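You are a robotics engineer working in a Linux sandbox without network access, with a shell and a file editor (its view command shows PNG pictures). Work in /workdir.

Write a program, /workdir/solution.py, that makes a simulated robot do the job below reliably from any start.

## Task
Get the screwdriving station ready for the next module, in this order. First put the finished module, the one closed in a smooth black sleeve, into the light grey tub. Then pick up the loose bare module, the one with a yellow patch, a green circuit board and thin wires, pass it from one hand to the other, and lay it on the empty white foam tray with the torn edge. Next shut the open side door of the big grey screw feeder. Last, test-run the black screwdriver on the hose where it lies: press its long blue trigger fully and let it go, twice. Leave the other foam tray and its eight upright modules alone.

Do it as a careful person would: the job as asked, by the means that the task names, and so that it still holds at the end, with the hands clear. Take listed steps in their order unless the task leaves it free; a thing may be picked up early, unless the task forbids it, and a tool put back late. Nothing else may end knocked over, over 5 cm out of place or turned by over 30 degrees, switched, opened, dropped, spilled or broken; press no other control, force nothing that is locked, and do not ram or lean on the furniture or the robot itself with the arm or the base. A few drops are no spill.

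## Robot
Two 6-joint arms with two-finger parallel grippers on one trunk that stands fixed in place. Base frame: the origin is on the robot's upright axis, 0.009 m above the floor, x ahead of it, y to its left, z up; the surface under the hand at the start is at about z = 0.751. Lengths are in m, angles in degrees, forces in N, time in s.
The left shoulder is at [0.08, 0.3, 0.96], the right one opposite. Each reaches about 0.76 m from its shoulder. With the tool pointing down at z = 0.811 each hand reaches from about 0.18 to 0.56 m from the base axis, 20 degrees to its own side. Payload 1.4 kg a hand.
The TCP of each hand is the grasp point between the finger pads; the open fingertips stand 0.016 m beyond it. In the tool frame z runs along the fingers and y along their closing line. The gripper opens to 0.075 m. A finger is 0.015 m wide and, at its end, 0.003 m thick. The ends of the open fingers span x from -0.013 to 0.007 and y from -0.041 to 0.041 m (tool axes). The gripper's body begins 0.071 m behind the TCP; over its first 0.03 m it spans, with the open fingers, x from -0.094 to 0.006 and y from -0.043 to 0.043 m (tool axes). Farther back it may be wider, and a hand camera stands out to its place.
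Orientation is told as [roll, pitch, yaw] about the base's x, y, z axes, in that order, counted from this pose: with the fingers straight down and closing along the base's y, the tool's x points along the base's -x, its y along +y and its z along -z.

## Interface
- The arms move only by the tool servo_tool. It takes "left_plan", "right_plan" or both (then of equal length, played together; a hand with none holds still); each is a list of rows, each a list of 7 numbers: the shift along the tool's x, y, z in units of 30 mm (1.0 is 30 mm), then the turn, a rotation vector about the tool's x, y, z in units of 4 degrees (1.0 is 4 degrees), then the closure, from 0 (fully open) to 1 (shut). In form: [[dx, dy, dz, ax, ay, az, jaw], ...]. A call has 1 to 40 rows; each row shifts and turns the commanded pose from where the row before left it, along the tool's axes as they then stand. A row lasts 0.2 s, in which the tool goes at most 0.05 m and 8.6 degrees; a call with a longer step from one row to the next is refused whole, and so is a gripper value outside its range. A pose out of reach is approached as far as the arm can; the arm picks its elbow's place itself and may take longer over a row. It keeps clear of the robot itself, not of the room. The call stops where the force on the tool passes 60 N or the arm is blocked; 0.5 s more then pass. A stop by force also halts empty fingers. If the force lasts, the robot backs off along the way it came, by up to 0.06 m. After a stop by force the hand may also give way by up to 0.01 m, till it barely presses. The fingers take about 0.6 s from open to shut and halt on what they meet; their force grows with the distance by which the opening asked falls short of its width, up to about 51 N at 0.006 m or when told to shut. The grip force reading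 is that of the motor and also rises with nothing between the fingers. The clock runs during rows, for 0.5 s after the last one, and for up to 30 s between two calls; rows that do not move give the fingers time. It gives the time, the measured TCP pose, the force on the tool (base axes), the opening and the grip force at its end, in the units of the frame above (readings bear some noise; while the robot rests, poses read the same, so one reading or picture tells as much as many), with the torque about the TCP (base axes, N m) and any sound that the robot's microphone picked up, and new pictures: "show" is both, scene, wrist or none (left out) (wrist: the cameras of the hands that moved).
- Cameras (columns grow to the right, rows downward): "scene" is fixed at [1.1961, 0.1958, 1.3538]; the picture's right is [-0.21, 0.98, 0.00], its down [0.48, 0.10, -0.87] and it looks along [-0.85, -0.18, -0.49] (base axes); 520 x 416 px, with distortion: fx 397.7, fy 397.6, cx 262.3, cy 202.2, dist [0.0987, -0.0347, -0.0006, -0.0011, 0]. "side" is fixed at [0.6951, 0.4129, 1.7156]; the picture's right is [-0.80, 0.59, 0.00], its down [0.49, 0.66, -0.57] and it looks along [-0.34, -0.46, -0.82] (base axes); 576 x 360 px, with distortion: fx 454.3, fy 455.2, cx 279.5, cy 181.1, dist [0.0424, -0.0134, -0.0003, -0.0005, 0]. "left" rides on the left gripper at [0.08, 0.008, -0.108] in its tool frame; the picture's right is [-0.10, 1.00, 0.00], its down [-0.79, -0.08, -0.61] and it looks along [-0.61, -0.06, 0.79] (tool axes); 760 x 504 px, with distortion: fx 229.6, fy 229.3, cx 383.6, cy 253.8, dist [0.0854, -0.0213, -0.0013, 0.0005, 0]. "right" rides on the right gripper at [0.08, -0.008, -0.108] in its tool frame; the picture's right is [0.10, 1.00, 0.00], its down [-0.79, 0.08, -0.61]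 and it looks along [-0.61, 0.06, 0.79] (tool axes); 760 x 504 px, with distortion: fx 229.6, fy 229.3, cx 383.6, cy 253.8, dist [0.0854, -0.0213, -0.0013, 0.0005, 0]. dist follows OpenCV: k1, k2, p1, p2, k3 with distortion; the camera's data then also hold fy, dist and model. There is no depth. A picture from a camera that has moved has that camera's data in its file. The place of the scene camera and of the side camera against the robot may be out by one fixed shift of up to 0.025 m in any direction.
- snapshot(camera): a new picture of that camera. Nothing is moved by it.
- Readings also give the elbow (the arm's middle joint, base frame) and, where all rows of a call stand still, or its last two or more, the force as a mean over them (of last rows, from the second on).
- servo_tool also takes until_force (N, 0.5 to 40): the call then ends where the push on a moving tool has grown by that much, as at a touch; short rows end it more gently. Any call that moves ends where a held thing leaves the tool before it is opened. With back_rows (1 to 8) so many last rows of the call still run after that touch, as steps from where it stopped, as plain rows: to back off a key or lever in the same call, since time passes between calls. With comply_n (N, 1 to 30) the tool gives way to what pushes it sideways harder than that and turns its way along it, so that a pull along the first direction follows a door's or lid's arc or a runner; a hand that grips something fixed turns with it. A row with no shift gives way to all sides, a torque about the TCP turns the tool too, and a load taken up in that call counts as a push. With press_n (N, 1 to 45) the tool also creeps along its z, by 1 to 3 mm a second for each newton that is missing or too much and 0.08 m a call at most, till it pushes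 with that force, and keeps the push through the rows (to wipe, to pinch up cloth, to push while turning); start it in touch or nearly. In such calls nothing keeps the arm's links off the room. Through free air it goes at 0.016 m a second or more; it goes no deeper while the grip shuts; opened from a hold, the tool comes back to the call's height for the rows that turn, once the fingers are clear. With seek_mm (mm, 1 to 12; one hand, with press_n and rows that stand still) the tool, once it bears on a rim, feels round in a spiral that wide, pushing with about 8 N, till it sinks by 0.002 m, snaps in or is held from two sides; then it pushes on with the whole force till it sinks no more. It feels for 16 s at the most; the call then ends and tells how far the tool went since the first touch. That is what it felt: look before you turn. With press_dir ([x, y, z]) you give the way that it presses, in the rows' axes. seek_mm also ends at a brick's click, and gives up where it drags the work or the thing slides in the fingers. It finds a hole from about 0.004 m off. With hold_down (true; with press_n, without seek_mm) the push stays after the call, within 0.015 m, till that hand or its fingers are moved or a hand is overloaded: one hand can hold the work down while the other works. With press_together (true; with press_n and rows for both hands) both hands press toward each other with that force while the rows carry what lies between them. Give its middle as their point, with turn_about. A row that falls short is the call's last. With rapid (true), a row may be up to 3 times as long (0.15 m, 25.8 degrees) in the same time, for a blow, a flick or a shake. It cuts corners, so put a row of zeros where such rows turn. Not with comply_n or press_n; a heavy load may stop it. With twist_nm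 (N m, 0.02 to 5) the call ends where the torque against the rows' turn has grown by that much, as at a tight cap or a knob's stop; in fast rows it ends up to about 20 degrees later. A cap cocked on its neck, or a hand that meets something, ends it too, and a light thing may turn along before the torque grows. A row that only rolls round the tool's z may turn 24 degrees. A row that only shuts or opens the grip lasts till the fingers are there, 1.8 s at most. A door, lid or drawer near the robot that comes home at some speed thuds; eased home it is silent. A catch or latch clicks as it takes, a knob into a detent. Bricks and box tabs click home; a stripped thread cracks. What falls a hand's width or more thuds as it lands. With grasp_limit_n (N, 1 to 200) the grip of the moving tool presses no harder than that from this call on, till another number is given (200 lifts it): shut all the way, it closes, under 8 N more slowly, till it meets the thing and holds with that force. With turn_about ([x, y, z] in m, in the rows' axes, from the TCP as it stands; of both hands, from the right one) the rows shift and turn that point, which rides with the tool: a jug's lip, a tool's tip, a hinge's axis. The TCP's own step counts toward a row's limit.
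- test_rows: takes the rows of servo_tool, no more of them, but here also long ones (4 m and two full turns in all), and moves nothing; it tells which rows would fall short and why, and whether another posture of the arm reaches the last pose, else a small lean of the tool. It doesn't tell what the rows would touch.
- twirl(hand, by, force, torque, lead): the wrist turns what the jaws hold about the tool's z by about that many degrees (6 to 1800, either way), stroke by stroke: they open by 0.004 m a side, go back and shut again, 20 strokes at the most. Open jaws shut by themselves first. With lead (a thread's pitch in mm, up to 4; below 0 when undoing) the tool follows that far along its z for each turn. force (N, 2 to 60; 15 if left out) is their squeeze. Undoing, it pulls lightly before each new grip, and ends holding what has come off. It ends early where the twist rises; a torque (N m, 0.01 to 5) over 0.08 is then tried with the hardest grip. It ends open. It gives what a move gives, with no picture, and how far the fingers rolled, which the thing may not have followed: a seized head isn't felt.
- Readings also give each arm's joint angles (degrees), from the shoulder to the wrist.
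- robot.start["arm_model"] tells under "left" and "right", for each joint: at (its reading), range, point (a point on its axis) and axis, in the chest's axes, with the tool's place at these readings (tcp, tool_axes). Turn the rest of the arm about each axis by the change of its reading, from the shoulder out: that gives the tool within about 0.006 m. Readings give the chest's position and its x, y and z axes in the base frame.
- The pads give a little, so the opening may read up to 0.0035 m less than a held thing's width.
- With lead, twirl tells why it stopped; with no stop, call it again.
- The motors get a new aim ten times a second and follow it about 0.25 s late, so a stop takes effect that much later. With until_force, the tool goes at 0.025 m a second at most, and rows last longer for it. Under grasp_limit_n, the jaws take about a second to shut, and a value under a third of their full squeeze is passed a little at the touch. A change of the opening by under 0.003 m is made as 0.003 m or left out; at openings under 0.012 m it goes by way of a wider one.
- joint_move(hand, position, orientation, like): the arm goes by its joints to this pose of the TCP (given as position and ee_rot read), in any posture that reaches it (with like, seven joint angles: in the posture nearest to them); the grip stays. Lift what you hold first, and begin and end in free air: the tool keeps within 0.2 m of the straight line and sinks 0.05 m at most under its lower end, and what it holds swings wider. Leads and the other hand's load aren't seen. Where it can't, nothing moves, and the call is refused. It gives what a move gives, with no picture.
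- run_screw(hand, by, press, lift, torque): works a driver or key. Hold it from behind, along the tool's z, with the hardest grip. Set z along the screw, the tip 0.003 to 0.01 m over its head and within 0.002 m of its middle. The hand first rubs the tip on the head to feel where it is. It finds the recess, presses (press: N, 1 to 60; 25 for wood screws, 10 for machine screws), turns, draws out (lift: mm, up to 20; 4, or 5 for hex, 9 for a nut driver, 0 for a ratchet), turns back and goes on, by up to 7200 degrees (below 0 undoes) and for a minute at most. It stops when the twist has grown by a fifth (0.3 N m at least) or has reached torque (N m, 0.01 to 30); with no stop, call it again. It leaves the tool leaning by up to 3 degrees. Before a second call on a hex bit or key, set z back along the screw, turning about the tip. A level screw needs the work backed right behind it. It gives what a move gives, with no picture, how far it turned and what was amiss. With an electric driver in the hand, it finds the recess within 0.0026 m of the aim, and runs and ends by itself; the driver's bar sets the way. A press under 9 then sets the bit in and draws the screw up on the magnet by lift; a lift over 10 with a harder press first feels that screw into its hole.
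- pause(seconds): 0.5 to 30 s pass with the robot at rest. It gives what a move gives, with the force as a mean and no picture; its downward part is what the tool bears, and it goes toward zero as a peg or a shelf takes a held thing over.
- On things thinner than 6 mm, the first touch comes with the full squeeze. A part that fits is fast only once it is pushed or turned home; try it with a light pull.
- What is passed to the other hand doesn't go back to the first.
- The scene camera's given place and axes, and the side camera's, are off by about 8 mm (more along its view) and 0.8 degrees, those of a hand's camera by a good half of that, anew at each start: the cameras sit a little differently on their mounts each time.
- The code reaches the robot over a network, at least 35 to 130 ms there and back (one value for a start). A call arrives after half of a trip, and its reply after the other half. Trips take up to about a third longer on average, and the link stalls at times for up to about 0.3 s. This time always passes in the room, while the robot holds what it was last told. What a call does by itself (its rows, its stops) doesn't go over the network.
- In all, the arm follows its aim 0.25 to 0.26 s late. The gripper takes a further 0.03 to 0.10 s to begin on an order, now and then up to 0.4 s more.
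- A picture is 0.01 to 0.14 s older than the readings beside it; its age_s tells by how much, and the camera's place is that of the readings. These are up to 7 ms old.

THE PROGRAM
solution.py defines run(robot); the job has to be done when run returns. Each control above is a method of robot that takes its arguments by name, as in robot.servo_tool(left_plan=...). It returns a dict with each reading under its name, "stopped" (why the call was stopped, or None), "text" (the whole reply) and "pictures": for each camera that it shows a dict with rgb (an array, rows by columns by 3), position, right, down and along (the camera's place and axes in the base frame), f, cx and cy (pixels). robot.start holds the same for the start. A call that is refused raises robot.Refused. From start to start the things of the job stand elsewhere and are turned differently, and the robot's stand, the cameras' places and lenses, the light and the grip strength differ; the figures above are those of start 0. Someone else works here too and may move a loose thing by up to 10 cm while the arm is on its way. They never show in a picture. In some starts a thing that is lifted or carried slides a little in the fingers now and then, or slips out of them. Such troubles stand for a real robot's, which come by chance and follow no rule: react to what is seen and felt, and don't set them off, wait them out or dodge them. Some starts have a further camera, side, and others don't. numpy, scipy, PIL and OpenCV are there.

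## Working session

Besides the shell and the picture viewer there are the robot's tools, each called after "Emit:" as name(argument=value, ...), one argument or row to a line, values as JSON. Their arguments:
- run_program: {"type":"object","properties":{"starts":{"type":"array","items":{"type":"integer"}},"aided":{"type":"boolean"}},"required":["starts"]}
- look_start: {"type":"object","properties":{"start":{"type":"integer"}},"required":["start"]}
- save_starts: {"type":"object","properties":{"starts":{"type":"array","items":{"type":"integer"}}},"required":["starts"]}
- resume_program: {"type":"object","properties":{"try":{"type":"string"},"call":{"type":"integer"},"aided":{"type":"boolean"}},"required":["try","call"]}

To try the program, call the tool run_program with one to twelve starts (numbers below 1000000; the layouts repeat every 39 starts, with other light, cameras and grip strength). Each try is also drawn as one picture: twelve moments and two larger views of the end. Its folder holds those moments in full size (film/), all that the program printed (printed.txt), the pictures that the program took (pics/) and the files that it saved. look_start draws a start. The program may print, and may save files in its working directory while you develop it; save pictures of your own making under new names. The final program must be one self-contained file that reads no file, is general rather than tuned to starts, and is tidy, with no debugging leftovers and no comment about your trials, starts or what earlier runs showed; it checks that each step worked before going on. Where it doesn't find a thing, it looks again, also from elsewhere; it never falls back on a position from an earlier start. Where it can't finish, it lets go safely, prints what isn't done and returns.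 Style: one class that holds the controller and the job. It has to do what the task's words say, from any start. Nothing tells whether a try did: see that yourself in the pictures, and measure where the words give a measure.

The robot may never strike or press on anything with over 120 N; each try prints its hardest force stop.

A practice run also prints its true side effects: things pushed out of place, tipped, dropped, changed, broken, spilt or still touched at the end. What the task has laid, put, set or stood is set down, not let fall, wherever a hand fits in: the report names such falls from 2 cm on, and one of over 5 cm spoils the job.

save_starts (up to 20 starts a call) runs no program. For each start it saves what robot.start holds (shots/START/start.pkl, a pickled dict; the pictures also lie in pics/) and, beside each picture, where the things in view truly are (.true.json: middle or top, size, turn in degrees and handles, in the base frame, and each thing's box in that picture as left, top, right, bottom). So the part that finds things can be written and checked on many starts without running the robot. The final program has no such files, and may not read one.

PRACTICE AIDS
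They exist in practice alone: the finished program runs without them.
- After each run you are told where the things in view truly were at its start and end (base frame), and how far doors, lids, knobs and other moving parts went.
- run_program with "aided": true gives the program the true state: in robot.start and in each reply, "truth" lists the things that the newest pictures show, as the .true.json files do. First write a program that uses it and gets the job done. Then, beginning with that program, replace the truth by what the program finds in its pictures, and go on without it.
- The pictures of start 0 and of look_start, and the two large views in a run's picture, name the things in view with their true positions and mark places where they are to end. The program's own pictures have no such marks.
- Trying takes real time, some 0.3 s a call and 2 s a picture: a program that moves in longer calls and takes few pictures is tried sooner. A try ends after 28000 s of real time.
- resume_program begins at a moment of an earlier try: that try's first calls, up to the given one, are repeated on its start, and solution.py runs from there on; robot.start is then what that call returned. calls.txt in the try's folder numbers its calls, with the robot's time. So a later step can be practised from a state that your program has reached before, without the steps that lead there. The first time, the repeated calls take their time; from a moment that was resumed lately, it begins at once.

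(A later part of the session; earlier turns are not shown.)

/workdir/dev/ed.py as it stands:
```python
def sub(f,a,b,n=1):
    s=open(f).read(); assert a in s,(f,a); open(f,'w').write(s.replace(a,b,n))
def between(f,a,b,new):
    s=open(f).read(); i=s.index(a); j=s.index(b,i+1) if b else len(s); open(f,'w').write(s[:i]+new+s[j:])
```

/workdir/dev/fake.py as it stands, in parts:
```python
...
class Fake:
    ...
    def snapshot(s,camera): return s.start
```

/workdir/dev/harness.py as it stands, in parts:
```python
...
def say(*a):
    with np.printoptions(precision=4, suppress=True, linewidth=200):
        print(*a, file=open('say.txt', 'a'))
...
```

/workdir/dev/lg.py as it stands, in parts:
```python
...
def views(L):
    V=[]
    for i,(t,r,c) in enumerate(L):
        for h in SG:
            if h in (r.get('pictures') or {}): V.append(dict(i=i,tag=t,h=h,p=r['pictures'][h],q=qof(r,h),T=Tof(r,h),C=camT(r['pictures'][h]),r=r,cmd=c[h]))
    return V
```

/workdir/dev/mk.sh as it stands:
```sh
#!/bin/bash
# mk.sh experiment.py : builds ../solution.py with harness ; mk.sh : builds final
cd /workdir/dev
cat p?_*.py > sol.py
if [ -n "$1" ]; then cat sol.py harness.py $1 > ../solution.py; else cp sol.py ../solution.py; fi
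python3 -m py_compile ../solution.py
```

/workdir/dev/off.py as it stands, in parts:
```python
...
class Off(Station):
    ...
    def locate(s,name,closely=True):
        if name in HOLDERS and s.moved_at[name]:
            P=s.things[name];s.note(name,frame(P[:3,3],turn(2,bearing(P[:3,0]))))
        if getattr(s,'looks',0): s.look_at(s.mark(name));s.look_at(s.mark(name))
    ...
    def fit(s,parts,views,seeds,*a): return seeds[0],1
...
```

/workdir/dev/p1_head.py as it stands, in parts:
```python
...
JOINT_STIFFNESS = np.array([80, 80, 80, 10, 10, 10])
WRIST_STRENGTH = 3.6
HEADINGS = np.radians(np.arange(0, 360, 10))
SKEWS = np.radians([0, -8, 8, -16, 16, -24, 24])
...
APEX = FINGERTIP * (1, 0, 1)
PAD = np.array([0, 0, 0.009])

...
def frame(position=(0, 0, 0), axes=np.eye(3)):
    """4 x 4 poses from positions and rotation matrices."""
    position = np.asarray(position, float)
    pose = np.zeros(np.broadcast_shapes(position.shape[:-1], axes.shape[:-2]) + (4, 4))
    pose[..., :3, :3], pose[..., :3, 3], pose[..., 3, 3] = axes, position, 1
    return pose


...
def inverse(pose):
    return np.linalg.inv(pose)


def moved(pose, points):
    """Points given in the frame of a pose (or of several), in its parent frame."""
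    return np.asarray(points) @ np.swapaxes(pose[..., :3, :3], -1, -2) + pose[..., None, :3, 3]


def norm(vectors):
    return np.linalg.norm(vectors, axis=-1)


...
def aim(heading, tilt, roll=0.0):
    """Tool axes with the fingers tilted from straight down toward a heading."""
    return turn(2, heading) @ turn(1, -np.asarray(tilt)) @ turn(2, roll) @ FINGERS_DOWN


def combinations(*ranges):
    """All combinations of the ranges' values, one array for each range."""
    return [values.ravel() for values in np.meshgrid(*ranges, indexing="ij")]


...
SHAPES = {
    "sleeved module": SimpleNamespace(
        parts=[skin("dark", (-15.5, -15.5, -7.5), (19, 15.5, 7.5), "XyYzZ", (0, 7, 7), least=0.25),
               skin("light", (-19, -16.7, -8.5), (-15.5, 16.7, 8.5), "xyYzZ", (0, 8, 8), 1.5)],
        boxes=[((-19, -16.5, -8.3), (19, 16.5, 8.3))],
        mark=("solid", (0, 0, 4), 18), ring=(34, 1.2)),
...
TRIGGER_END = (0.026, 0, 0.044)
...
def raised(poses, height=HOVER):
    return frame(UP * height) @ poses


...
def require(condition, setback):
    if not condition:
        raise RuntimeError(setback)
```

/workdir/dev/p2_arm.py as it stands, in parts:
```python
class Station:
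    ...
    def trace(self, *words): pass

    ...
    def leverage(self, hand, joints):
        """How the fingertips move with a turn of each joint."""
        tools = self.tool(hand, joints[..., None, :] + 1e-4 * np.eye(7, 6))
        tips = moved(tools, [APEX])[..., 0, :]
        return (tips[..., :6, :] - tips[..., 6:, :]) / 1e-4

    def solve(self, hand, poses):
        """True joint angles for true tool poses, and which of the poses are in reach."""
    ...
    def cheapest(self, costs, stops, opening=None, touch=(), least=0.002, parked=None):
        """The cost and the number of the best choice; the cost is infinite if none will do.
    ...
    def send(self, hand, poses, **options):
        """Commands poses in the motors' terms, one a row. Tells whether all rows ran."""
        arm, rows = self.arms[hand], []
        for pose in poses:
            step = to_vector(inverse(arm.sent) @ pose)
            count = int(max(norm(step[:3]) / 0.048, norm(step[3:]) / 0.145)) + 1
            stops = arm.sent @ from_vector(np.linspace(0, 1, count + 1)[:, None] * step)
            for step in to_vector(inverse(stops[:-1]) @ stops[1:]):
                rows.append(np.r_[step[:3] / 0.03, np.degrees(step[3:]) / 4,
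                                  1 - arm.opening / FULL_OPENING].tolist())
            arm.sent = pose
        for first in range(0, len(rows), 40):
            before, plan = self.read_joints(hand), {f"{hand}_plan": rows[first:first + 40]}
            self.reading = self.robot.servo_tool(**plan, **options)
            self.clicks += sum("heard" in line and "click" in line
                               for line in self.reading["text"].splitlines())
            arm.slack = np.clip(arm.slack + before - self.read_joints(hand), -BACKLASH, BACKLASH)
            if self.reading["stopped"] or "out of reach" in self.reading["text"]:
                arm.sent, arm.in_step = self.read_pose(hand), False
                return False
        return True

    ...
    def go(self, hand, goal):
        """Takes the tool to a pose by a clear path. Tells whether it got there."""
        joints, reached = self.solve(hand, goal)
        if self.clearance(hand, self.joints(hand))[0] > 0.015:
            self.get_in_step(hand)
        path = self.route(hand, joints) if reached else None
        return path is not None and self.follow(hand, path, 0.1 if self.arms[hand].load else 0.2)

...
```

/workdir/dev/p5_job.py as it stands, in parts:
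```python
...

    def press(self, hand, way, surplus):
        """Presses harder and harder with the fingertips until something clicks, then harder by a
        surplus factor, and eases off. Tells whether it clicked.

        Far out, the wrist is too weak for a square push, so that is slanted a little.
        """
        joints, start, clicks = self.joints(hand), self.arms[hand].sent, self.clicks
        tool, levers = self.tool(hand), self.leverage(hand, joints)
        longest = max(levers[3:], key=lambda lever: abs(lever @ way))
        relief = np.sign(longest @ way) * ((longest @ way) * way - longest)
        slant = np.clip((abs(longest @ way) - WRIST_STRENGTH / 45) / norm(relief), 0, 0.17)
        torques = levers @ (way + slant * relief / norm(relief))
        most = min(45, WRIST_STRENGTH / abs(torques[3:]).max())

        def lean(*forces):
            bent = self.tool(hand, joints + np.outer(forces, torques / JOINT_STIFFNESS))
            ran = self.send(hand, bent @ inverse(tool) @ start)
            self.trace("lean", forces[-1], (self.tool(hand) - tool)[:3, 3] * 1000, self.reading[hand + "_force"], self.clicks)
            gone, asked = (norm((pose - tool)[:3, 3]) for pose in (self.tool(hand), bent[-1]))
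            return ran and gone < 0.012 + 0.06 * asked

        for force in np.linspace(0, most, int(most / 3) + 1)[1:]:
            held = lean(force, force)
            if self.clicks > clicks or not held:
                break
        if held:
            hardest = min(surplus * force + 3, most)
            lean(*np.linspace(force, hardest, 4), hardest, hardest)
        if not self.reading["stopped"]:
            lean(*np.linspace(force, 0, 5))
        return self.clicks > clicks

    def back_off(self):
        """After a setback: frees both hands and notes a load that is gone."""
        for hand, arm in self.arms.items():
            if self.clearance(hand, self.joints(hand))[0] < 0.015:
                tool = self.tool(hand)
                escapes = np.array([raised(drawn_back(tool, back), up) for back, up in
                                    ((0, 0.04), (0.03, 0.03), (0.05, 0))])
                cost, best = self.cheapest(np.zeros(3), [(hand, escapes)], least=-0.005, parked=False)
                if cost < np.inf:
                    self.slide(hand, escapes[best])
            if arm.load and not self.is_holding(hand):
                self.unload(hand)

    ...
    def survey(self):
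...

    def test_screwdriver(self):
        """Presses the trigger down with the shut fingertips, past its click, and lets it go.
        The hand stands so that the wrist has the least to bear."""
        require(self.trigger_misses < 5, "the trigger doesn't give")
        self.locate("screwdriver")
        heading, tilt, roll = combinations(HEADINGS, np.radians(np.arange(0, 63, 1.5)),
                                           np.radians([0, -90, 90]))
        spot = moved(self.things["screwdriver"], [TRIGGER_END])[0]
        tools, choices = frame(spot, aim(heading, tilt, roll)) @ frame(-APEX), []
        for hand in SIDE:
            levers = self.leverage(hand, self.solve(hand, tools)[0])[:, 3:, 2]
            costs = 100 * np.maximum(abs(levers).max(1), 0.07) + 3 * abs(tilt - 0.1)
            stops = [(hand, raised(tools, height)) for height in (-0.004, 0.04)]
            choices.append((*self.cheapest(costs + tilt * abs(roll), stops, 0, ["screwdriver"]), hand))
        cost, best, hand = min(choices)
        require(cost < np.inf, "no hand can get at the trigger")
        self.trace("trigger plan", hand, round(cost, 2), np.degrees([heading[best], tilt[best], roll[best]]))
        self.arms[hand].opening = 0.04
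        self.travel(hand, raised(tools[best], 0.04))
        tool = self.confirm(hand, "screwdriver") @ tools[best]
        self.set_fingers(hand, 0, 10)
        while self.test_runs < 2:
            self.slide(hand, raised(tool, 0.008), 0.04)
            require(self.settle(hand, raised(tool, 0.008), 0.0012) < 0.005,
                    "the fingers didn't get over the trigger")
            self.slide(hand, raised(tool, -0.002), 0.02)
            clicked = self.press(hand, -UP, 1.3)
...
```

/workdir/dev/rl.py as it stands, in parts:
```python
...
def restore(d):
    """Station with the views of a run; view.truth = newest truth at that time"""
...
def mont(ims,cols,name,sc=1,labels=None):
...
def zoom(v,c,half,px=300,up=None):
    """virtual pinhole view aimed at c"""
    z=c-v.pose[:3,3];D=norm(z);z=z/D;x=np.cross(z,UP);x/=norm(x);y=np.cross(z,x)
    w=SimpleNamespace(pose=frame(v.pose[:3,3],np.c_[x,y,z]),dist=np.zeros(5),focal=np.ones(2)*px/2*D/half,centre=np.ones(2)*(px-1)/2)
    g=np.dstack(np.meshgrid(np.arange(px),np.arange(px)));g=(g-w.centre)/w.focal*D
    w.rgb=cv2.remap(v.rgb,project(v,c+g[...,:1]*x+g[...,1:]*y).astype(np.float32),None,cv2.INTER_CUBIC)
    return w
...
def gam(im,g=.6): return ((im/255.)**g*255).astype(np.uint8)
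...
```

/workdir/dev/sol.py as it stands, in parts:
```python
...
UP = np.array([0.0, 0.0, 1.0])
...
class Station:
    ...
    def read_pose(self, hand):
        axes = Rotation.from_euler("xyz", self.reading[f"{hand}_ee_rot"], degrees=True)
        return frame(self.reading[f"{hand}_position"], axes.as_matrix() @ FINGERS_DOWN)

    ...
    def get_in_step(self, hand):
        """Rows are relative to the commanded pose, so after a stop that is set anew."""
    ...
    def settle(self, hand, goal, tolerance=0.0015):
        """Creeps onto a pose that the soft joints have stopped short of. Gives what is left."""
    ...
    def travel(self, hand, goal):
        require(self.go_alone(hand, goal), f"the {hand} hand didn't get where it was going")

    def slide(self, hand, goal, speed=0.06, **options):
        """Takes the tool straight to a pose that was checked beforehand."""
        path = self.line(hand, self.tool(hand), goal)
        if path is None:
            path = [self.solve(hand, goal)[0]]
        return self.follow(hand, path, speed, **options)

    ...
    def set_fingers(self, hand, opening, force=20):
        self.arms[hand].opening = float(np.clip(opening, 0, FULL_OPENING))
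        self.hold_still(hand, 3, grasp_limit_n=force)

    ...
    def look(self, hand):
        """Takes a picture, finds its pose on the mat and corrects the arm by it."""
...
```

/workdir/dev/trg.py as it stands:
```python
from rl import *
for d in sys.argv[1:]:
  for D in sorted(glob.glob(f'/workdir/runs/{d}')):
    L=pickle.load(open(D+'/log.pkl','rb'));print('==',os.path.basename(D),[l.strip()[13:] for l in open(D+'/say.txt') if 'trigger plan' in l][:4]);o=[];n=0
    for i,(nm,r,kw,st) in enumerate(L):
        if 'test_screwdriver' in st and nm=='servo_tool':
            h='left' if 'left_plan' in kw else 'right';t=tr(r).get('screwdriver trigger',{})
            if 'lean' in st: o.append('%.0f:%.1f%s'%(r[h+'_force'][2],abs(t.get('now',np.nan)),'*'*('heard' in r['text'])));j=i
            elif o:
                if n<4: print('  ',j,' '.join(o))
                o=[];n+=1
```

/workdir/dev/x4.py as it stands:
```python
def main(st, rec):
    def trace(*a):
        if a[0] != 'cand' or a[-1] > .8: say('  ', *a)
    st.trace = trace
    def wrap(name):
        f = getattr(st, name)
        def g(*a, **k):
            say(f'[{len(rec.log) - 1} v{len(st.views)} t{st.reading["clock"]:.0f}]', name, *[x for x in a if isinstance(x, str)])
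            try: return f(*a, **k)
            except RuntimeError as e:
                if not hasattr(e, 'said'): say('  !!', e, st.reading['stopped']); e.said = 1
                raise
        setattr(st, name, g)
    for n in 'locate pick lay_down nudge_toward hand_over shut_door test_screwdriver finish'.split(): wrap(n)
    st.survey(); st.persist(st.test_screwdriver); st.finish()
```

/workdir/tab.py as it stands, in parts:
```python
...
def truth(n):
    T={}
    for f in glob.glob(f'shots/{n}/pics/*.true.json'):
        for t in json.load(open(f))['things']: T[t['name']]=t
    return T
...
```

```bash
cd /workdir/dev && python3 - <<'E'
from ed import *
between('p5_job.py','    def press(self','    def back_off','''    def press(self, hand, way, surplus):
        """Presses harder and harder with the fingertips until something clicks, then harder by a
        surplus factor, and eases off. Tells whether it clicked.

        The soft joints press by lagging behind their aims. Far out, a firm push takes a longer
        lag than the robot keeps up, so there the last part of it is only a short pulse.
        """
        joints, start, clicks = self.joints(hand), self.arms[hand].sent, self.clicks
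        tool, levers = self.tool(hand), self.leverage(hand, joints)
        bend = levers @ way / JOINT_STIFFNESS
        steady = min(HARDEST_PUSH, LONGEST_LAG / norm(bend @ levers))

        def lean(*forces, **options):
            bent = self.tool(hand, joints + np.outer(forces, bend))
            ran = self.send(hand, bent @ inverse(tool) @ start, **options)
            self.trace("lean", max(forces), (self.tool(hand) - tool)[:3, 3] * 1000, self.reading[hand + "_force"], self.clicks)
            gone, asked = (norm((pose - tool)[:3, 3]) for pose in (self.tool(hand), bent[-1]))
            return ran and gone < 0.012 + 0.08 * asked

        for force in np.linspace(0, steady, int(steady / 3) + 1)[1:]:
            held = lean(force, force)
            if self.clicks > clicks or not held:
                break
        hardest = min(surplus * force + 3, HARDEST_PUSH) if self.clicks > clicks else HARDEST_PUSH
        if held and hardest > steady:
            lean(steady, steady)
            lean(hardest, hardest, steady, rapid=True)
        elif held:
            lean(*np.linspace(force, hardest, 4), hardest, hardest)
        if not self.reading["stopped"]:
            lean(*np.linspace(force, 0, 5))
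        return self.clicks > clicks

''')
between('p5_job.py','    def test_screwdriver(self','        require(cost < np.inf, "no hand can get at the trigger")','''    def test_screwdriver(self):
        """Presses the trigger down with the shut fingertips, past its click, and lets it go.
        The hand stands as upright as it can, with its camera looking along the trigger."""
        require(self.trigger_misses < 5, "the trigger doesn't give")
        self.locate("screwdriver")
        heading, tilt, roll = combinations(HEADINGS, np.radians(np.arange(0, 61, 2)),
                                           np.radians([0, -90, 90]))
        driver, axes, choices = self.things["screwdriver"], aim(heading, tilt, roll), []
        spot = moved(driver, [TRIGGER_END])[0]
        lowest = TIP_MIDDLE + np.clip(-0.03 * axes[:, 2], -TIP_HALF, TIP_HALF)
        tools = frame(spot, axes) @ frame(-lowest)
        for hand, arm in self.arms.items():
            sight = (raised(tools, 0.04) @ arm.mount)[:, :3, 3] - spot
            swivel = self.solve(hand, tools)[0][:, 4] - np.pi / 2
            costs = 6 * tilt + 2 * abs(swivel) + 2 * abs(sight @ driver[:3, 1] / sight[:, 2])
            stops = [(hand, raised(tools, height)) for height in (-0.004, 0.04)]
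            choices.append((*self.cheapest(costs, stops, 0, ["screwdriver"]), hand))
        cost, best, hand = min(choices)
''')
sub('p1_head.py','WRIST_STRENGTH = 3.6\n','HARDEST_PUSH = 45\nLONGEST_LAG = 0.22\n')
sub('p1_head.py','PAD = np','TIP_MIDDLE, TIP_HALF = np.array([[0.0015, 0, 0.016], [0.005, 0.003, 0]])\nPAD = np')
sub('p2_arm.py','''            count = int(max(norm(step[:3]) / 0.048, norm(step[3:]) / 0.145)) + 1
''','''            length = max(norm(step[:3]) / 0.048, norm(step[3:]) / 0.145)
            count = int(length / 3 if options.get("rapid") else length) + 1
''')
sub('x4.py','    st.survey();','''    pr = st.press
    def press(hand, *a):
        rec.snapshot(camera=hand); return pr(hand, *a)
    st.press = press
    rf = st.refine
    def refine(name, views=None):
        k = st.things[name]; p = st.fit(SHAPES[name].parts, st.views[-1:], k[None], (.005, .005, 0, 0, 0, .08))[0]
        rf(name, views); f = lambda p: (moved(inverse(k) @ p, [TRIGGER_END])[0] - TRIGGER_END)[:2] * 1000
        say('   shift one', f(p), 'four', f(st.things[name]))
    st.refine = refine; st.trigger_misses = 3
    st.survey();''')
E
./mk.sh x4.py; cat off.py | head -70
```

```text
from fake import *
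from rl import truepose, NAMES
import sys,os,time
os.chdir('/workdir');sys.path.insert(0,'/workdir');from tab import truth
class Off(Station):
    def __init__(s,n,seed=0):
        super().__init__(Fake(n));T=s.T=truth(n);s.bench=T['pass tub']['foot_top_z'][0];s.out=[];s.angle=np.radians(T['separator door']['now']);s.ming=1;s.maxz=0
        R=np.random.default_rng(n+100*seed)
        for k in SHAPES: s.note(k,truepose(T,k))
        if seed:
            for k in HOLDERS:
                for _ in range(50):
                    P=frame(turn(2,R.uniform(0,7))[:,0]*R.uniform(.05,.1))@s.things[k]@frame(axes=turn(2,R.uniform(-3,3)))
                    if s.room(P[None,:2,3],k).min()>.05 and P[0,3]>.2: s.note(k,P);break
        for h in SIDE: s.slide(h,s.parking(h,0))
    def survey(s): s.solids['door']=[block(*DOOR_SWEEP,s.things['feeder']@HINGE)];return True
    def look(s,h):
        v=SimpleNamespace(pose=s.tool(h)@s.arms[h].mount);s.views.append(v);return v
    def locate(s,name,closely=True):
        if name in HOLDERS and s.moved_at[name]:
            P=s.things[name];s.note(name,frame(P[:3,3],turn(2,bearing(P[:3,0]))))
        if getattr(s,'looks',0): s.look_at(s.mark(name));s.look_at(s.mark(name))
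    def confirm(s,h,n): s.look(h);return np.eye(4)
    def is_holding(s,h): return True
    def fit(s,parts,views,seeds,*a): return seeds[0],1
    def grip(s,h,hold):
        s.set_fingers(h,hold.width);s.arms[h].load=hold;s.solids.pop(hold.name,None);s.out.append(f'{h[0].upper()}{hold.width*1000:.0f}/{s.tilt(h)}')
    def tilt(s,h): return round(np.degrees(np.arccos(-s.tool(h)[2,2])))
    def unload(s,h):
        n=s.arms[h].load.name;super().unload(h);s.out.append('drop/%d(%d)'%(s.tilt(h),1000*norm((s.things[n]-s.things[HOLDERS[n]])[:2,3])))
    def nudge_toward(s,*a): s.out.append('NUDGE');super().nudge_toward(*a)
    def see_door(s):
        if s.door_pushes: s.angle=0
        F=s.things['feeder']
        if getattr(s,'looks',0):
            for spot,side in (((0.07, .03, 0.2), (-.3, 1, 0.2)),((0.07, 0.03, 0.2), (0.3, 1, 0.2))):
                v=s.look_at(moved(F,[spot])[0],F[:3,:3]@side);s.out.append(str((moved(inverse(F),[v.pose[:3,3]])[0]*100).round().astype(int)))
        s.solids['door']=[block(*b,F@HINGE@frame(axes=turn(2,-s.angle))) for b in DOOR_BOXES];return s.angle
    def press(s,*a): return True
    def route(s,h,g):
        p=super().route(h,g)
        if p is not None and s.arms[h].load: s.maxz=max(s.maxz,(s.tool(h,p)@s.arms[h].load.carried)[:,2,3].max()-s.bench-.0085)
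        return p
    def trace(s,*a):
        if a[0] in('door plan','trigger plan'): s.out.append(' '.join([a[0][0]+':'+a[1][0].upper()]+[str(np.round(x).astype(int)) if np.ndim(x) else str(x) for x in a[2:]]))
if __name__=='__main__':
    import io,contextlib
    seed=int(sys.argv[1]);Off.looks=int(sys.argv[2])
    for n in (map(int,sys.argv[3:]) if len(sys.argv)>3 else range(39)):
        t=time.time();s=Off(n,seed);f=io.StringIO()
        with contextlib.redirect_stdout(f): s.work()
        print(n,*s.out[:22],'z%d'%(s.maxz*1000),'%ds'%(time.time()-t),*sorted(set(f.getvalue().replace('The job is done.','').split('\n'))),flush=True)
```

Emit:
run_program(
  starts=[10,29,35],
  aided=true,
)

```text
start 10: the program ran to its end; ended at 179 s after 93 calls; force stops 0; side effects: none; picture: runs/019_start10/film.png
truly, at the start (base frame, m): sleeved module middle [0.53, -0.074, 0.762], turned -14.0 degrees; pass tub middle [0.438, 0.268, 0.772], turned -52.0 degrees; electronics module middle [0.463, -0.024, 0.763], turned 64.0 degrees; torn foam tray middle [0.733, 0.276, 0.761], turned 63.0 degrees; separator door middle [0.79, 0.056, 0.968], turned to 40.0 degrees (shut 0.0, open 110.0); screwdriver trigger middle [0.708, -0.123, 0.796], turned to -0.0 degrees (shut 0.0, open 3.0); round sticker middle [0.487, 0.285, 0.754], turned 26.0 degrees; tape strip middle [0.501, 0.208, 0.754], turned -45.0 degrees; screwdriver direction switch middle [0.7, -0.184, 0.794], slid to -0.004 (shut -0.004, open 0.004); reject tub middle [0.31, 0.664, 0.772], turned -40.0 degrees; auto-feed screwdriver middle [0.7, -0.058, 0.776], turned -94.0 degrees; clear screw tube middle [0.747, -0.076, 0.817]
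truly, at the end (base frame, m): sleeved module middle [0.53, -0.074, 0.762], turned -14.0 degrees; pass tub middle [0.438, 0.268, 0.772], turned -52.0 degrees; electronics module middle [0.463, -0.024, 0.763], turned 64.0 degrees; torn foam tray middle [0.733, 0.276, 0.761], turned 63.0 degrees; separator door middle [0.79, 0.056, 0.968], turned to 40.0 degrees (shut 0.0, open 110.0); screwdriver trigger middle [0.696, -0.125, 0.796], turned to -0.0 degrees (shut 0.0, open 3.0); module holder middle [0.073, 0.589, 0.768], turned -41.0 degrees; reject tub middle [0.31, 0.664, 0.772], turned -40.0 degrees; module tester middle [0.144, 0.806, 0.796], turned -44.0 degrees; round sticker middle [0.487, 0.285, 0.754], turned 26.0 degrees; belt speed dial middle [0.361, 0.859, 0.928], turned to 0.0 degrees (shut -100.0, open 100.0); belt stop button middle [0.332, 0.895, 0.928], slid to -0.0 (shut 0.0, open 0.002); tape strip middle [0.501, 0.208, 0.754], turned -45.0 degrees
truly, parts that move: separator door turns from 0 (shut) to 110 (open) degrees: 40 at the start, 40 to 40 on the way, 40 at the end; screwdriver trigger turns from 0 (shut) to 3 (open) degrees: -0 at the start, -0 to 0.2 on the way, -0 at the end; screwdriver direction switch slides from -4 (shut) to 4 (open) mm: -4 at the start, -4 to -4 on the way, -4 at the end; tester power switch turns from -24 (shut) to 24 (open) degrees: -24 at the start, -24 to -24 on the way, -24 at the end; test button slides from 0 (shut) to 2 (open) mm: -0 at the start, -0 to -0 on the way, -0 at the end; belt speed dial turns from -100 (shut) to 100 (open) degrees: 0 at the start, 0 to 0 on the way, 0 at the end; tester lid turns from 0 (shut) to 105 (open) degrees: 105 at the start, 105 to 105 on the way, 105 at the end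; belt stop button slides from 0 (shut) to 2 (open) mm: -0 at the start, -0 to -0 on the way, -0 at the end

start 29: the program ran to its end; ended at 142 s after 81 calls; force stops 0; side effects: none; picture: runs/019_start29/film.png
truly, at the start (base frame, m): sleeved module middle [0.506, -0.057, 0.766], turned -20.0 degrees; pass tub middle [0.491, 0.076, 0.774], turned -55.0 degrees; electronics module middle [0.378, -0.037, 0.766], turned -9.0 degrees; torn foam tray middle [0.68, 0.282, 0.764], turned -41.0 degrees; separator door middle [0.779, 0.036, 0.971], turned to 33.0 degrees (shut 0.0, open 110.0); screwdriver trigger middle [0.677, -0.126, 0.8], turned to -0.0 degrees (shut 0.0, open 3.0); round sticker middle [0.503, 0.305, 0.758], turned 20.0 degrees; tape strip middle [0.508, 0.226, 0.758], turned -51.0 degrees; screwdriver direction switch middle [0.662, -0.185, 0.797], slid to -0.004 (shut -0.004, open 0.004); auto-feed screwdriver middle [0.676, -0.06, 0.779], turned -100.0 degrees; clear screw tube middle [0.721, -0.083, 0.82]; reject tub middle [0.368, 0.701, 0.774], turned -46.0 degrees; screwdriver hose bundle middle [0.799, -0.168, 0.765]
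truly, at the end (base frame, m): sleeved module middle [0.506, -0.057, 0.766], turned -20.0 degrees; pass tub middle [0.491, 0.076, 0.774], turned -55.0 degrees; electronics module middle [0.378, -0.037, 0.766], turned -9.0 degrees; torn foam tray middle [0.68, 0.282, 0.764], turned -41.0 degrees; separator door middle [0.779, 0.036, 0.971], turned to 33.0 degrees (shut 0.0, open 110.0); screwdriver trigger middle [0.665, -0.129, 0.8], turned to -0.0 degrees (shut 0.0, open 3.0); module holder middle [0.125, 0.652, 0.772], turned -47.0 degrees; reject tub middle [0.368, 0.701, 0.774], turned -46.0 degrees; round sticker middle [0.503, 0.305, 0.758], turned 20.0 degrees; module tester middle [0.219, 0.86, 0.799], turned -50.0 degrees; tape strip middle [0.508, 0.226, 0.758], turned -51.0 degrees
truly, parts that move: separator door turns from 0 (shut) to 110 (open) degrees: 33 at the start, 33 to 33 on the way, 33 at the end; screwdriver trigger turns from 0 (shut) to 3 (open) degrees: -0 at the start, -0 to 3 on the way, -0 at the end; screwdriver direction switch slides from -4 (shut) to 4 (open) mm: -4 at the start, -4 to -4 on the way, -4 at the end; tester power switch turns from -24 (shut) to 24 (open) degrees: -24 at the start, -24 to -24 on the way, -24 at the end; manual feed button slides from 0 (shut) to 2 (open) mm: -0 at the start, -0 to -0 on the way, -0 at the end; change bit button slides from 0 (shut) to 2 (open) mm: -0 at the start, -0 to -0 on the way, -0 at the end; vibration dial turns from -110 (shut) to 110 (open) degrees: 0 at the start, 0 to 0 on the way, 0 at the end; hopper lid turns from 0 (shut) to 108 (open) degrees: -0 at the start, -0 to -0 on the way, -0 at the end

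start 35: the program ran to its end; ended at 141 s after 78 calls; force stops 0; side effects: driver was pushed out of place; picture: runs/019_start35/film.png
truly, at the start (base frame, m): sleeved module middle [0.534, -0.003, 0.767], turned -18.0 degrees; pass tub middle [0.387, 0.362, 0.775], turned -95.0 degrees; electronics module middle [0.541, 0.203, 0.768], turned -17.0 degrees; torn foam tray middle [0.762, 0.351, 0.766], turned -124.0 degrees; separator door middle [0.801, 0.111, 0.973], turned to 40.0 degrees (shut 0.0, open 110.0); screwdriver trigger middle [0.709, -0.063, 0.801], turned to -0.0 degrees (shut 0.0, open 3.0); tape strip middle [0.523, 0.28, 0.759], turned -48.0 degrees; round sticker middle [0.514, 0.359, 0.759], turned 22.0 degrees; screwdriver direction switch middle [0.697, -0.123, 0.799], slid to -0.004 (shut -0.004, open 0.004); auto-feed screwdriver middle [0.705, 0.003, 0.781], turned -98.0 degrees
truly, at the end (base frame, m): sleeved module middle [0.534, -0.003, 0.767], turned -18.0 degrees; pass tub middle [0.387, 0.362, 0.775], turned -95.0 degrees; electronics module middle [0.541, 0.203, 0.768], turned -17.0 degrees; torn foam tray middle [0.762, 0.351, 0.766], turned -124.0 degrees; separator door middle [0.801, 0.111, 0.973], turned to 40.0 degrees (shut 0.0, open 110.0); screwdriver trigger middle [0.648, -0.084, 0.801], turned to -0.0 degrees (shut 0.0, open 3.0); module holder middle [0.119, 0.687, 0.775], turned -45.0 degrees; reject tub middle [0.36, 0.748, 0.775], turned -44.0 degrees; round sticker middle [0.514, 0.359, 0.759], turned 22.0 degrees; test button middle [0.196, 0.863, 0.82], slid to -0.0 (shut 0.0, open 0.002); tape strip middle [0.523, 0.28, 0.759], turned -48.0 degrees
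truly, parts that move: separator door turns from 0 (shut) to 110 (open) degrees: 40 at the start, 40 to 40 on the way, 40 at the end; screwdriver trigger turns from 0 (shut) to 3 (open) degrees: -0 at the start, -0 to 0.7 on the way, -0 at the end; screwdriver direction switch slides from -4 (shut) to 4 (open) mm: -4 at the start, -4 to -4 on the way, -4 at the end; manual feed button slides from 0 (shut) to 2 (open) mm: -0 at the start, -0 to -0 on the way, -0 at the end; change bit button slides from 0 (shut) to 2 (open) mm: -0 at the start, -0 to -0 on the way, -0 at the end; vibration dial turns from -110 (shut) to 110 (open) degrees: 0 at the start, 0 to 0 on the way, 0 at the end; hopper lid turns from 0 (shut) to 108 (open) degrees: -0 at the start, -0 to -0 on the way, -0 at the end; counter reset button slides from 0 (shut) to 2 (open) mm: -0 at the start, -0 to -0 on the way, -0 at the end
```

```bash
cd /workdir/dev && python3 trg.py '019*'; python3 rev.py '019*'; grep -h shift ../runs/019*/say.txt
```

```text
== 019_start10 ['right 4.95 [30. 38. 90.]']
   72 3:0.0 8:0.0 10:0.0 12:0.0 15:0.1 17:0.2 18:0.2 5:0.0*
   89 5:0.0 6:0.0 10:0.0 11:0.0 14:0.0 17:0.0 17:0.0 5:0.0*
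== 019_start29 ['right 4.02 [30. 32. 90.]']
   62 6:0.0 9:0.0 12:0.3 14:0.7 19:1.8 20:2.3* 19:2.3 20:3.0 4:0.0
   78 6:0.0 8:0.0 12:0.5 13:0.5 16:1.4 18:2.0 19:2.0 4:0.0*
== 019_start35 ['right 6.1 [30. 46. 90.]']
   58 3:0.0 8:0.0 10:0.0 15:0.0 16:0.7 16:0.7 8:0.0*
   74 4:0.0 7:0.0 10:0.0 14:0.1 16:0.6 16:0.6 5:0.0*
== 019_start10
   c.screw 0.92/3
   72:press>press>lean r STOP stopped in row 4 (right hand): the arm was blocked | 73:test_screwdriver>slide auto-feed screwdriver moved 3 | 89:press>press>lean r STOP stopped in row 4 (right hand): the arm was blocked | 89:press>press>lean auto-feed screwdriver moved 8 | 89:press>press>lean clear screw tube moved 6 | 89:press>press>lean screwdriver direction switch moved 8 | 89:press>press>lean screwdriver hose bundle moved 3 | 90:test_screwdriver>slide clear screw tube moved 7 | 90:test_screwdriver>slide screwdriver direction switch moved 3
== 019_start29
   c.screw 0.94/4
   78:press>press>lean r STOP stopped in row 4 (right hand): the arm was blocked | 79:test_screwdriver>slide clear screw tube moved 11 | 79:test_screwdriver>slide auto-feed screwdriver moved 11 | 79:test_screwdriver>slide screwdriver direction switch moved 13
== 019_start35
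   c.screw 0.92/2
   58:press>press>lean r STOP stopped in row 5 (right hand): the arm was blocked | 58:press>press>lean auto-feed screwdriver moved 33 | 58:press>press>lean clear screw tube moved 32 | 58:press>press>lean screwdriver direction switch moved 31 | 59:test_screwdriver>slide r STOP None | 59:test_screwdriver>slide clear screw tube moved 11 | 59:test_screwdriver>slide auto-feed screwdriver moved 9 | 59:test_screwdriver>slide screwdriver direction switch moved 12 | 74:press>press>lean r STOP stopped in row 5 (right hand): the arm was blocked | 74:press>press>lean clear screw tube moved 48 | 74:press>press>lean auto-feed screwdriver moved 49 | 74:press>press>lean screwdriver direction switch moved 42 | 74:press>press>lean screwdriver hose bundle moved 5 | 75:test_screwdriver>slide r STOP None
   shift one [-2.0375 -2.7002] four [-0.6585 -1.3096]
   shift one [-2.3105 -2.9307] four [-0.8163 -1.6889]
   shift one [-1.2819 -1.5189] four [-0.0046 -1.468 ]
```

```bash
cd /workdir/dev
cat > x7.py <<'E'
def main(self, rec):
    self.survey(); self.locate("screwdriver"); hand = 'right'
    def T(name='screwdriver trigger'):
        for _, r, _, _ in rec.log[::-1]:
            for t in r.get('truth', []):
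                if t['name'] == name: return t
    for rolls in ([90], [0]):
        heading, tilt, roll = combinations(HEADINGS, np.radians(np.arange(0, 61, 1)), np.radians(rolls))
        driver, axes = self.things["screwdriver"], aim(heading, tilt, roll)
        spot = moved(driver, [(.028, .002, .044)])[0]
        lowest = TIP_MIDDLE + np.clip(-0.03 * axes[:, 2], -TIP_HALF, TIP_HALF)
        tools = frame(spot, axes) @ frame(-lowest)
        costs = 6 * tilt + 2 * abs(self.solve(hand, tools)[0][:, 4] - np.pi / 2)
        cost, best = self.cheapest(costs, [(hand, raised(tools, height)) for height in (-0.004, 0.04)], 0, ["screwdriver"])
        say('plan', np.degrees([heading[best], tilt[best], roll[best]]), np.degrees(self.solve(hand, tools[best])[0]))
        self.arms[hand].opening = 0.04
        self.travel(hand, raised(tools[best], 0.04))
        if rolls[0]:
            self.refine('screwdriver', [self.look(hand)]); h0 = np.array(T()['handles'][0])
        D = self.things['screwdriver']; off = np.array(T()['handles'][0]) - h0; off[2] = 0
        tool = frame(off) @ D @ inverse(driver) @ tools[best]
        self.set_fingers(hand, 0, 10)
        self.slide(hand, raised(tool, 0.008), 0.04)
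        self.settle(hand, raised(tool, 0.008), 0.0012)
        self.slide(hand, raised(tool, -0.002), 0.02)
        self.look(hand)
        at = lambda: (moved(inverse(D), moved(self.tool(hand), [lowest[best]]) - off)[0] * 1000).round(0)
        joints, start, t0 = self.joints(hand), self.arms[hand].sent, self.tool(hand)
        J = self.leverage(hand, joints); out = np.r_[(spot - self.arms[hand].base)[:2], 0]; out /= norm(out)
        def pose(f, s): return self.tool(hand, joints + f * J @ (s * out - UP) / JOINT_STIFFNESS) @ inverse(t0) @ start
        lag = lambda P: norm((P - self.read_pose(hand))[:3, 3])
        say(at()); f = 0
        for s, L in [(0, .06), (0, .12), (0, .18), (0, .225)] + [(s / 10, .228) for s in range(1, 9)]:
            f = max(x for x in np.arange(1, 44, .25) if lag(pose(x, s)) < L)
            ok = self.send(hand, [pose(f, s)] * 4)
            gone = (np.array(T()['handles'][0]) - h0 - off) * 1000
            say('  ', s, f, 'lag %.3f' % lag(self.arms[hand].sent), abs(T()['now']), at(), np.round(self.reading[hand + '_force']), gone, T()['axis'], self.clicks, (self.reading['stopped'] or '')[:70])
            if not ok or norm(gone[:2]) > 5: break
        self.look(hand)
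        if ok: self.send(hand, [pose(x, s * x / f) for x in np.linspace(f, 0, 8)])
        self.slide(hand, raised(tool, 0.04), 0.04); self.get_in_step(hand)
        say('after', (np.array(T()['handles'][0]) - h0) * 1000)
E
./mk.sh x7.py
```

```text
(no output)
```

Emit:
run_program(
  starts=[10,35],
  aided=true,
)

```text
start 10: the program ran to its end; ended at 205 s after 100 calls; force stops 0; side effects: none; picture: runs/020_start10/film.png
truly, at the start (base frame, m): sleeved module middle [0.53, -0.074, 0.762], turned -14.0 degrees; pass tub middle [0.438, 0.268, 0.772], turned -52.0 degrees; electronics module middle [0.463, -0.024, 0.763], turned 64.0 degrees; torn foam tray middle [0.733, 0.276, 0.761], turned 63.0 degrees; separator door middle [0.79, 0.056, 0.968], turned to 40.0 degrees (shut 0.0, open 110.0); screwdriver trigger middle [0.708, -0.123, 0.796], turned to -0.0 degrees (shut 0.0, open 3.0); round sticker middle [0.487, 0.285, 0.754], turned 26.0 degrees; tape strip middle [0.501, 0.208, 0.754], turned -45.0 degrees; screwdriver direction switch middle [0.7, -0.184, 0.794], slid to -0.004 (shut -0.004, open 0.004); reject tub middle [0.31, 0.664, 0.772], turned -40.0 degrees; auto-feed screwdriver middle [0.7, -0.058, 0.776], turned -94.0 degrees; clear screw tube middle [0.747, -0.076, 0.817]
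truly, at the end (base frame, m): sleeved module middle [0.53, -0.074, 0.762], turned -14.0 degrees; pass tub middle [0.438, 0.268, 0.772], turned -52.0 degrees; electronics module middle [0.463, -0.024, 0.763], turned 64.0 degrees; torn foam tray middle [0.733, 0.276, 0.761], turned 63.0 degrees; separator door middle [0.79, 0.056, 0.968], turned to 40.0 degrees (shut 0.0, open 110.0); screwdriver trigger middle [0.708, -0.123, 0.796], turned to -0.0 degrees (shut 0.0, open 3.0); clear screw tube middle [0.747, -0.076, 0.817]; auto-feed screwdriver middle [0.7, -0.058, 0.776], turned -94.0 degrees; screwdriver direction switch middle [0.699, -0.184, 0.794], slid to -0.004 (shut -0.004, open 0.004); screwdriver hose bundle middle [0.824, -0.146, 0.761]; screw feeder middle [0.963, 0.012, 0.904], turned -127.0 degrees; vibration dial middle [0.857, -0.033, 1.062], turned to 0.0 degrees (shut -110.0, open 110.0); module holder middle [0.073, 0.589, 0.768], turned -41.0 degrees; manual feed button middle [0.885, 0.117, 0.812], slid to -0.0 (shut 0.0, open 0.002); feeder power switch middle [0.889, -0.1, 1.069], turned to 24.0 degrees (shut -24.0, open 24.0); change bit button middle [0.883, 0.116, 0.786], slid to -0.0 (shut 0.0, open 0.002)
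truly, parts that move: separator door turns from 0 (shut) to 110 (open) degrees: 40 at the start, 40 to 40 on the way, 40 at the end; screwdriver trigger turns from 0 (shut) to 3 (open) degrees: -0 at the start, -0 to 2 on the way, -0 at the end; screwdriver direction switch slides from -4 (shut) to 4 (open) mm: -4 at the start, -4 to -4 on the way, -4 at the end; tester power switch turns from -24 (shut) to 24 (open) degrees: -24 at the start, -24 to -24 on the way, -24 at the end; test button slides from 0 (shut) to 2 (open) mm: -0 at the start, -0 to -0 on the way, -0 at the end; belt speed dial turns from -100 (shut) to 100 (open) degrees: 0 at the start, 0 to 0 on the way, 0 at the end; tester lid turns from 0 (shut) to 105 (open) degrees: 105 at the start, 105 to 105 on the way, 105 at the end; belt stop button slides from 0 (shut) to 2 (open) mm: -0 at the start, -0 to -0 on the way, -0 at the end

start 35: the program ran to its end; ended at 155 s after 85 calls; force stops 0; side effects: none; picture: runs/020_start35/film.png
truly, at the start (base frame, m): sleeved module middle [0.534, -0.003, 0.767], turned -18.0 degrees; pass tub middle [0.387, 0.362, 0.775], turned -95.0 degrees; electronics module middle [0.541, 0.203, 0.768], turned -17.0 degrees; torn foam tray middle [0.762, 0.351, 0.766], turned -124.0 degrees; separator door middle [0.801, 0.111, 0.973], turned to 40.0 degrees (shut 0.0, open 110.0); screwdriver trigger middle [0.709, -0.063, 0.801], turned to -0.0 degrees (shut 0.0, open 3.0); tape strip middle [0.523, 0.28, 0.759], turned -48.0 degrees; round sticker middle [0.514, 0.359, 0.759], turned 22.0 degrees; screwdriver direction switch middle [0.697, -0.123, 0.799], slid to -0.004 (shut -0.004, open 0.004); auto-feed screwdriver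 middle [0.705, 0.003, 0.781], turned -98.0 degrees
truly, at the end (base frame, m): sleeved module middle [0.534, -0.003, 0.767], turned -18.0 degrees; pass tub middle [0.387, 0.362, 0.775], turned -95.0 degrees; electronics module middle [0.541, 0.203, 0.768], turned -17.0 degrees; torn foam tray middle [0.762, 0.351, 0.766], turned -124.0 degrees; separator door middle [0.801, 0.111, 0.973], turned to 40.0 degrees (shut 0.0, open 110.0); screwdriver trigger middle [0.701, -0.065, 0.801], turned to -0.0 degrees (shut 0.0, open 3.0); clear screw tube middle [0.745, -0.021, 0.822]; auto-feed screwdriver middle [0.699, 0.001, 0.781], turned -99.0 degrees; screwdriver direction switch middle [0.688, -0.124, 0.799], slid to -0.004 (shut -0.004, open 0.004); screwdriver hose bundle middle [0.849, -0.09, 0.766]; screw feeder middle [0.971, 0.056, 0.909], turned -131.0 degrees; vibration dial middle [0.863, 0.018, 1.067], turned to 0.0 degrees (shut -110.0, open 110.0); manual feed button middle [0.9, 0.166, 0.817], slid to -0.0 (shut 0.0, open 0.002); change bit button middle [0.898, 0.165, 0.791], slid to -0.0 (shut 0.0, open 0.002); feeder power switch middle [0.891, -0.051, 1.074], turned to 24.0 degrees (shut -24.0, open 24.0); module holder middle [0.119, 0.687, 0.775], turned -45.0 degrees
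truly, parts that move: separator door turns from 0 (shut) to 110 (open) degrees: 40 at the start, 40 to 40 on the way, 40 at the end; screwdriver trigger turns from 0 (shut) to 3 (open) degrees: -0 at the start, -0 to 1.9 on the way, -0 at the end; screwdriver direction switch slides from -4 (shut) to 4 (open) mm: -4 at the start, -4 to -4 on the way, -4 at the end; manual feed button slides from 0 (shut) to 2 (open) mm: -0 at the start, -0 to -0 on the way, -0 at the end; change bit button slides from 0 (shut) to 2 (open) mm: -0 at the start, -0 to -0 on the way, -0 at the end; vibration dial turns from -110 (shut) to 110 (open) degrees: 0 at the start, 0 to 0 on the way, 0 at the end; hopper lid turns from 0 (shut) to 108 (open) degrees: -0 at the start, -0 to -0 on the way, -0 at the end; feeder power switch turns from -24 (shut) to 24 (open) degrees: 24 at the start, 24 to 24 on the way, 24 at the end
```

```bash
cd /workdir/dev && cat ../runs/020*/say.txt
```

```text
plan [30. 37. 90.] [ 20.0917  72.8595  40.4275  31.1325  83.8714 -97.7642]
[27.  1. 46.]
   0 4.25 lag 0.056 0.0 [27.  2. 43.] [5. 1. 5.] [0. 0. 0.] [-1.0, 0.07, 0.0] 0 
   0 9.75 lag 0.113 0.0 [26.  5. 38.] [ 6.  2. 11.] [0. 0. 0.] [-1.0, 0.07, 0.0] 0 
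   0 16.0 lag 0.177 0.0 [25.  6. 35.] [-2. -1. 15.] [0. 0. 0.] [-1.0, 0.07, 0.0] 0 
   0 20.75 lag 0.220 0.7 [26.  9. 31.] [ 4.  1. 19.] [0. 0. 0.] [-1.0, 0.07, 0.0] 0 
   0.1 23.0 lag 0.227 1.1 [26.  9. 30.] [-1. -0. 22.] [ 0.  0. -1.] [-1.0, 0.07, 0.0] 0 
   0.2 24.5 lag 0.226 1.6 [26.  8. 30.] [-2. -1. 23.] [ 1.  0. -1.] [-1.0, 0.07, 0.02] 0 
   0.3 26.25 lag 0.228 2.0 [28.  5. 29.] [-1. -0. 23.] [ 4. -1. -1.] [-0.99, 0.07, 0.1] 1 
   0.4 28.25 lag 0.235 1.4 [31. -6. 30.] [-2. -3. 22.] [15. -1. -2.] [-0.93, 0.07, 0.35] 1 
after [0. 0. 0.]
plan [20. 49.  0.] [17.4483 72.051  41.7068 18.3551 87.8047 -1.4419]
[31.  4. 45.]
   0 4.5 lag 0.058 0.0 [31.  3. 42.] [3. 3. 4.] [0. 0. 0.] [-1.0, 0.07, 0.0] 1 
   0 10.0 lag 0.113 0.0 [29.  6. 38.] [-4. -1. 10.] [0. 0. 0.] [-1.0, 0.07, 0.0] 1 
   0 16.25 lag 0.174 0.0 [26. 10. 36.] [-0. -1. 16.] [0. 0. 0.] [-1.0, 0.07, 0.0] 1 
   0 21.25 lag 0.217 0.7 [25. 13. 32.] [-1. -1. 20.] [0. 0. 0.] [-1.0, 0.07, 0.0] 1 
   0.1 23.75 lag 0.229 1.0 [27.  9. 31.] [-1.  1. 21.] [ 0.  0. -1.] [-1.0, 0.07, 0.0] 1 
   0.2 25.25 lag 0.231 1.1 [29.  4. 30.] [-2.  1. 21.] [ 0.  0. -1.] [-1.0, 0.07, 0.0] 1 
   0.3 26.75 lag 0.231 0.9 [30. -4. 28.] [-2.  1. 19.] [ 4. -1.  0.] [-0.99, 0.07, 0.09] 1 
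   0.4 28.5 lag 0.231 0.5 [ 32. -11.  27.] [ 2. -1. 18.] [12. -1. -1.] [-0.96, 0.07, 0.27] 1 
after [0. 0. 0.]
cpu 36.128539419
plan [30. 45. 90.] [ 24.7774  77.0307  36.5788  22.5338  85.9385 -93.4221]
[29.  2. 42.]
   0 3.75 lag 0.056 0.0 [29.  3. 41.] [2. 0. 5.] [0. 0. 0.] [-0.99, 0.13, 0.01] 0 
   0 8.75 lag 0.115 0.0 [28.  4. 38.] [-4. -2. 11.] [0. 0. 0.] [-0.99, 0.13, 0.0] 0 
   0 14.0 lag 0.174 0.5 [28.  7. 34.] [ 2.  0. 16.] [0. 0. 0.] [-0.99, 0.13, 0.0] 0 
   0 18.25 lag 0.218 1.2 [27.  9. 29.] [ 1.  0. 19.] [ 0.  0. -1.] [-0.99, 0.13, 0.0] 0 
   0.1 20.0 lag 0.226 1.5 [27.  9. 29.] [-2. -2. 20.] [ 0.  0. -1.] [-0.99, 0.13, 0.01] 0 
   0.2 21.25 lag 0.227 1.7 [28.  7. 29.] [-4. -2. 22.] [ 1.  0. -1.] [-0.99, 0.13, 0.04] 0 
   0.3 22.5 lag 0.229 1.9 [30.  4. 28.] [-3. -2. 21.] [ 6. -1. -2.] [-0.98, 0.13, 0.14] 1 
after [0. 0. 0.]
plan [20. 56.  0.] [22.6527 75.6041 38.5506 10.9157 91.7946  1.5896]
[31.  6. 46.]
   0 4.0 lag 0.056 0.0 [31.  7. 42.] [2. 1. 4.] [0. 0. 0.] [-0.99, 0.13, 0.0] 1 
   0 9.0 lag 0.115 0.0 [30.  8. 40.] [2. 0. 9.] [0. 0. 0.] [-0.99, 0.13, 0.0] 1 
   0 14.5 lag 0.176 0.0 [30.  9. 37.] [-2. -2. 14.] [0. 0. 0.] [-0.99, 0.13, 0.0] 1 
   0 18.75 lag 0.219 1.0 [30. 12. 31.] [-1. -0. 19.] [ 0.  0. -1.] [-0.99, 0.13, 0.0] 1 
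   0.1 20.5 lag 0.227 1.3 [31. 10. 31.] [-0. -0. 19.] [ 0.  0. -1.] [-0.99, 0.13, 0.0] 1 
   0.2 21.75 lag 0.229 1.5 [33.  6. 31.] [ 3.  2. 19.] [ 0.  0. -1.] [-0.99, 0.13, 0.0] 1 
   0.3 22.75 lag 0.226 1.6 [35.  4. 29.] [-0.  0. 19.] [-3. -1. -1.] [-0.99, 0.14, 0.01] 2 
   0.4 24.5 lag 0.229 1.4 [35.  2. 29.] [ 0. -1. 19.] [-1. -1. -1.] [-0.99, 0.14, 0.05] 2 
   0.5 26.0 lag 0.229 1.1 [38. -4. 28.] [ 4.  1. 16.] [ 6. -3. -1.] [-0.96, 0.14, 0.23] 2 
after [-7. -2.  0.]
cpu 25.614706792
```

```bash
cd /workdir/dev
python3 - <<'E'
from rl import *
ims=[]
for d in ('020_start10','020_start35'):
    st=restore(d)
    for v in st.views[-4:-1]:
        c=np.array(v.truth['screwdriver trigger']['handles'][0])
        ims.append(gam(zoom(v,c,.045,400).rgb))
mont(ims,3,'o')
E
```

```text
(no output)
```

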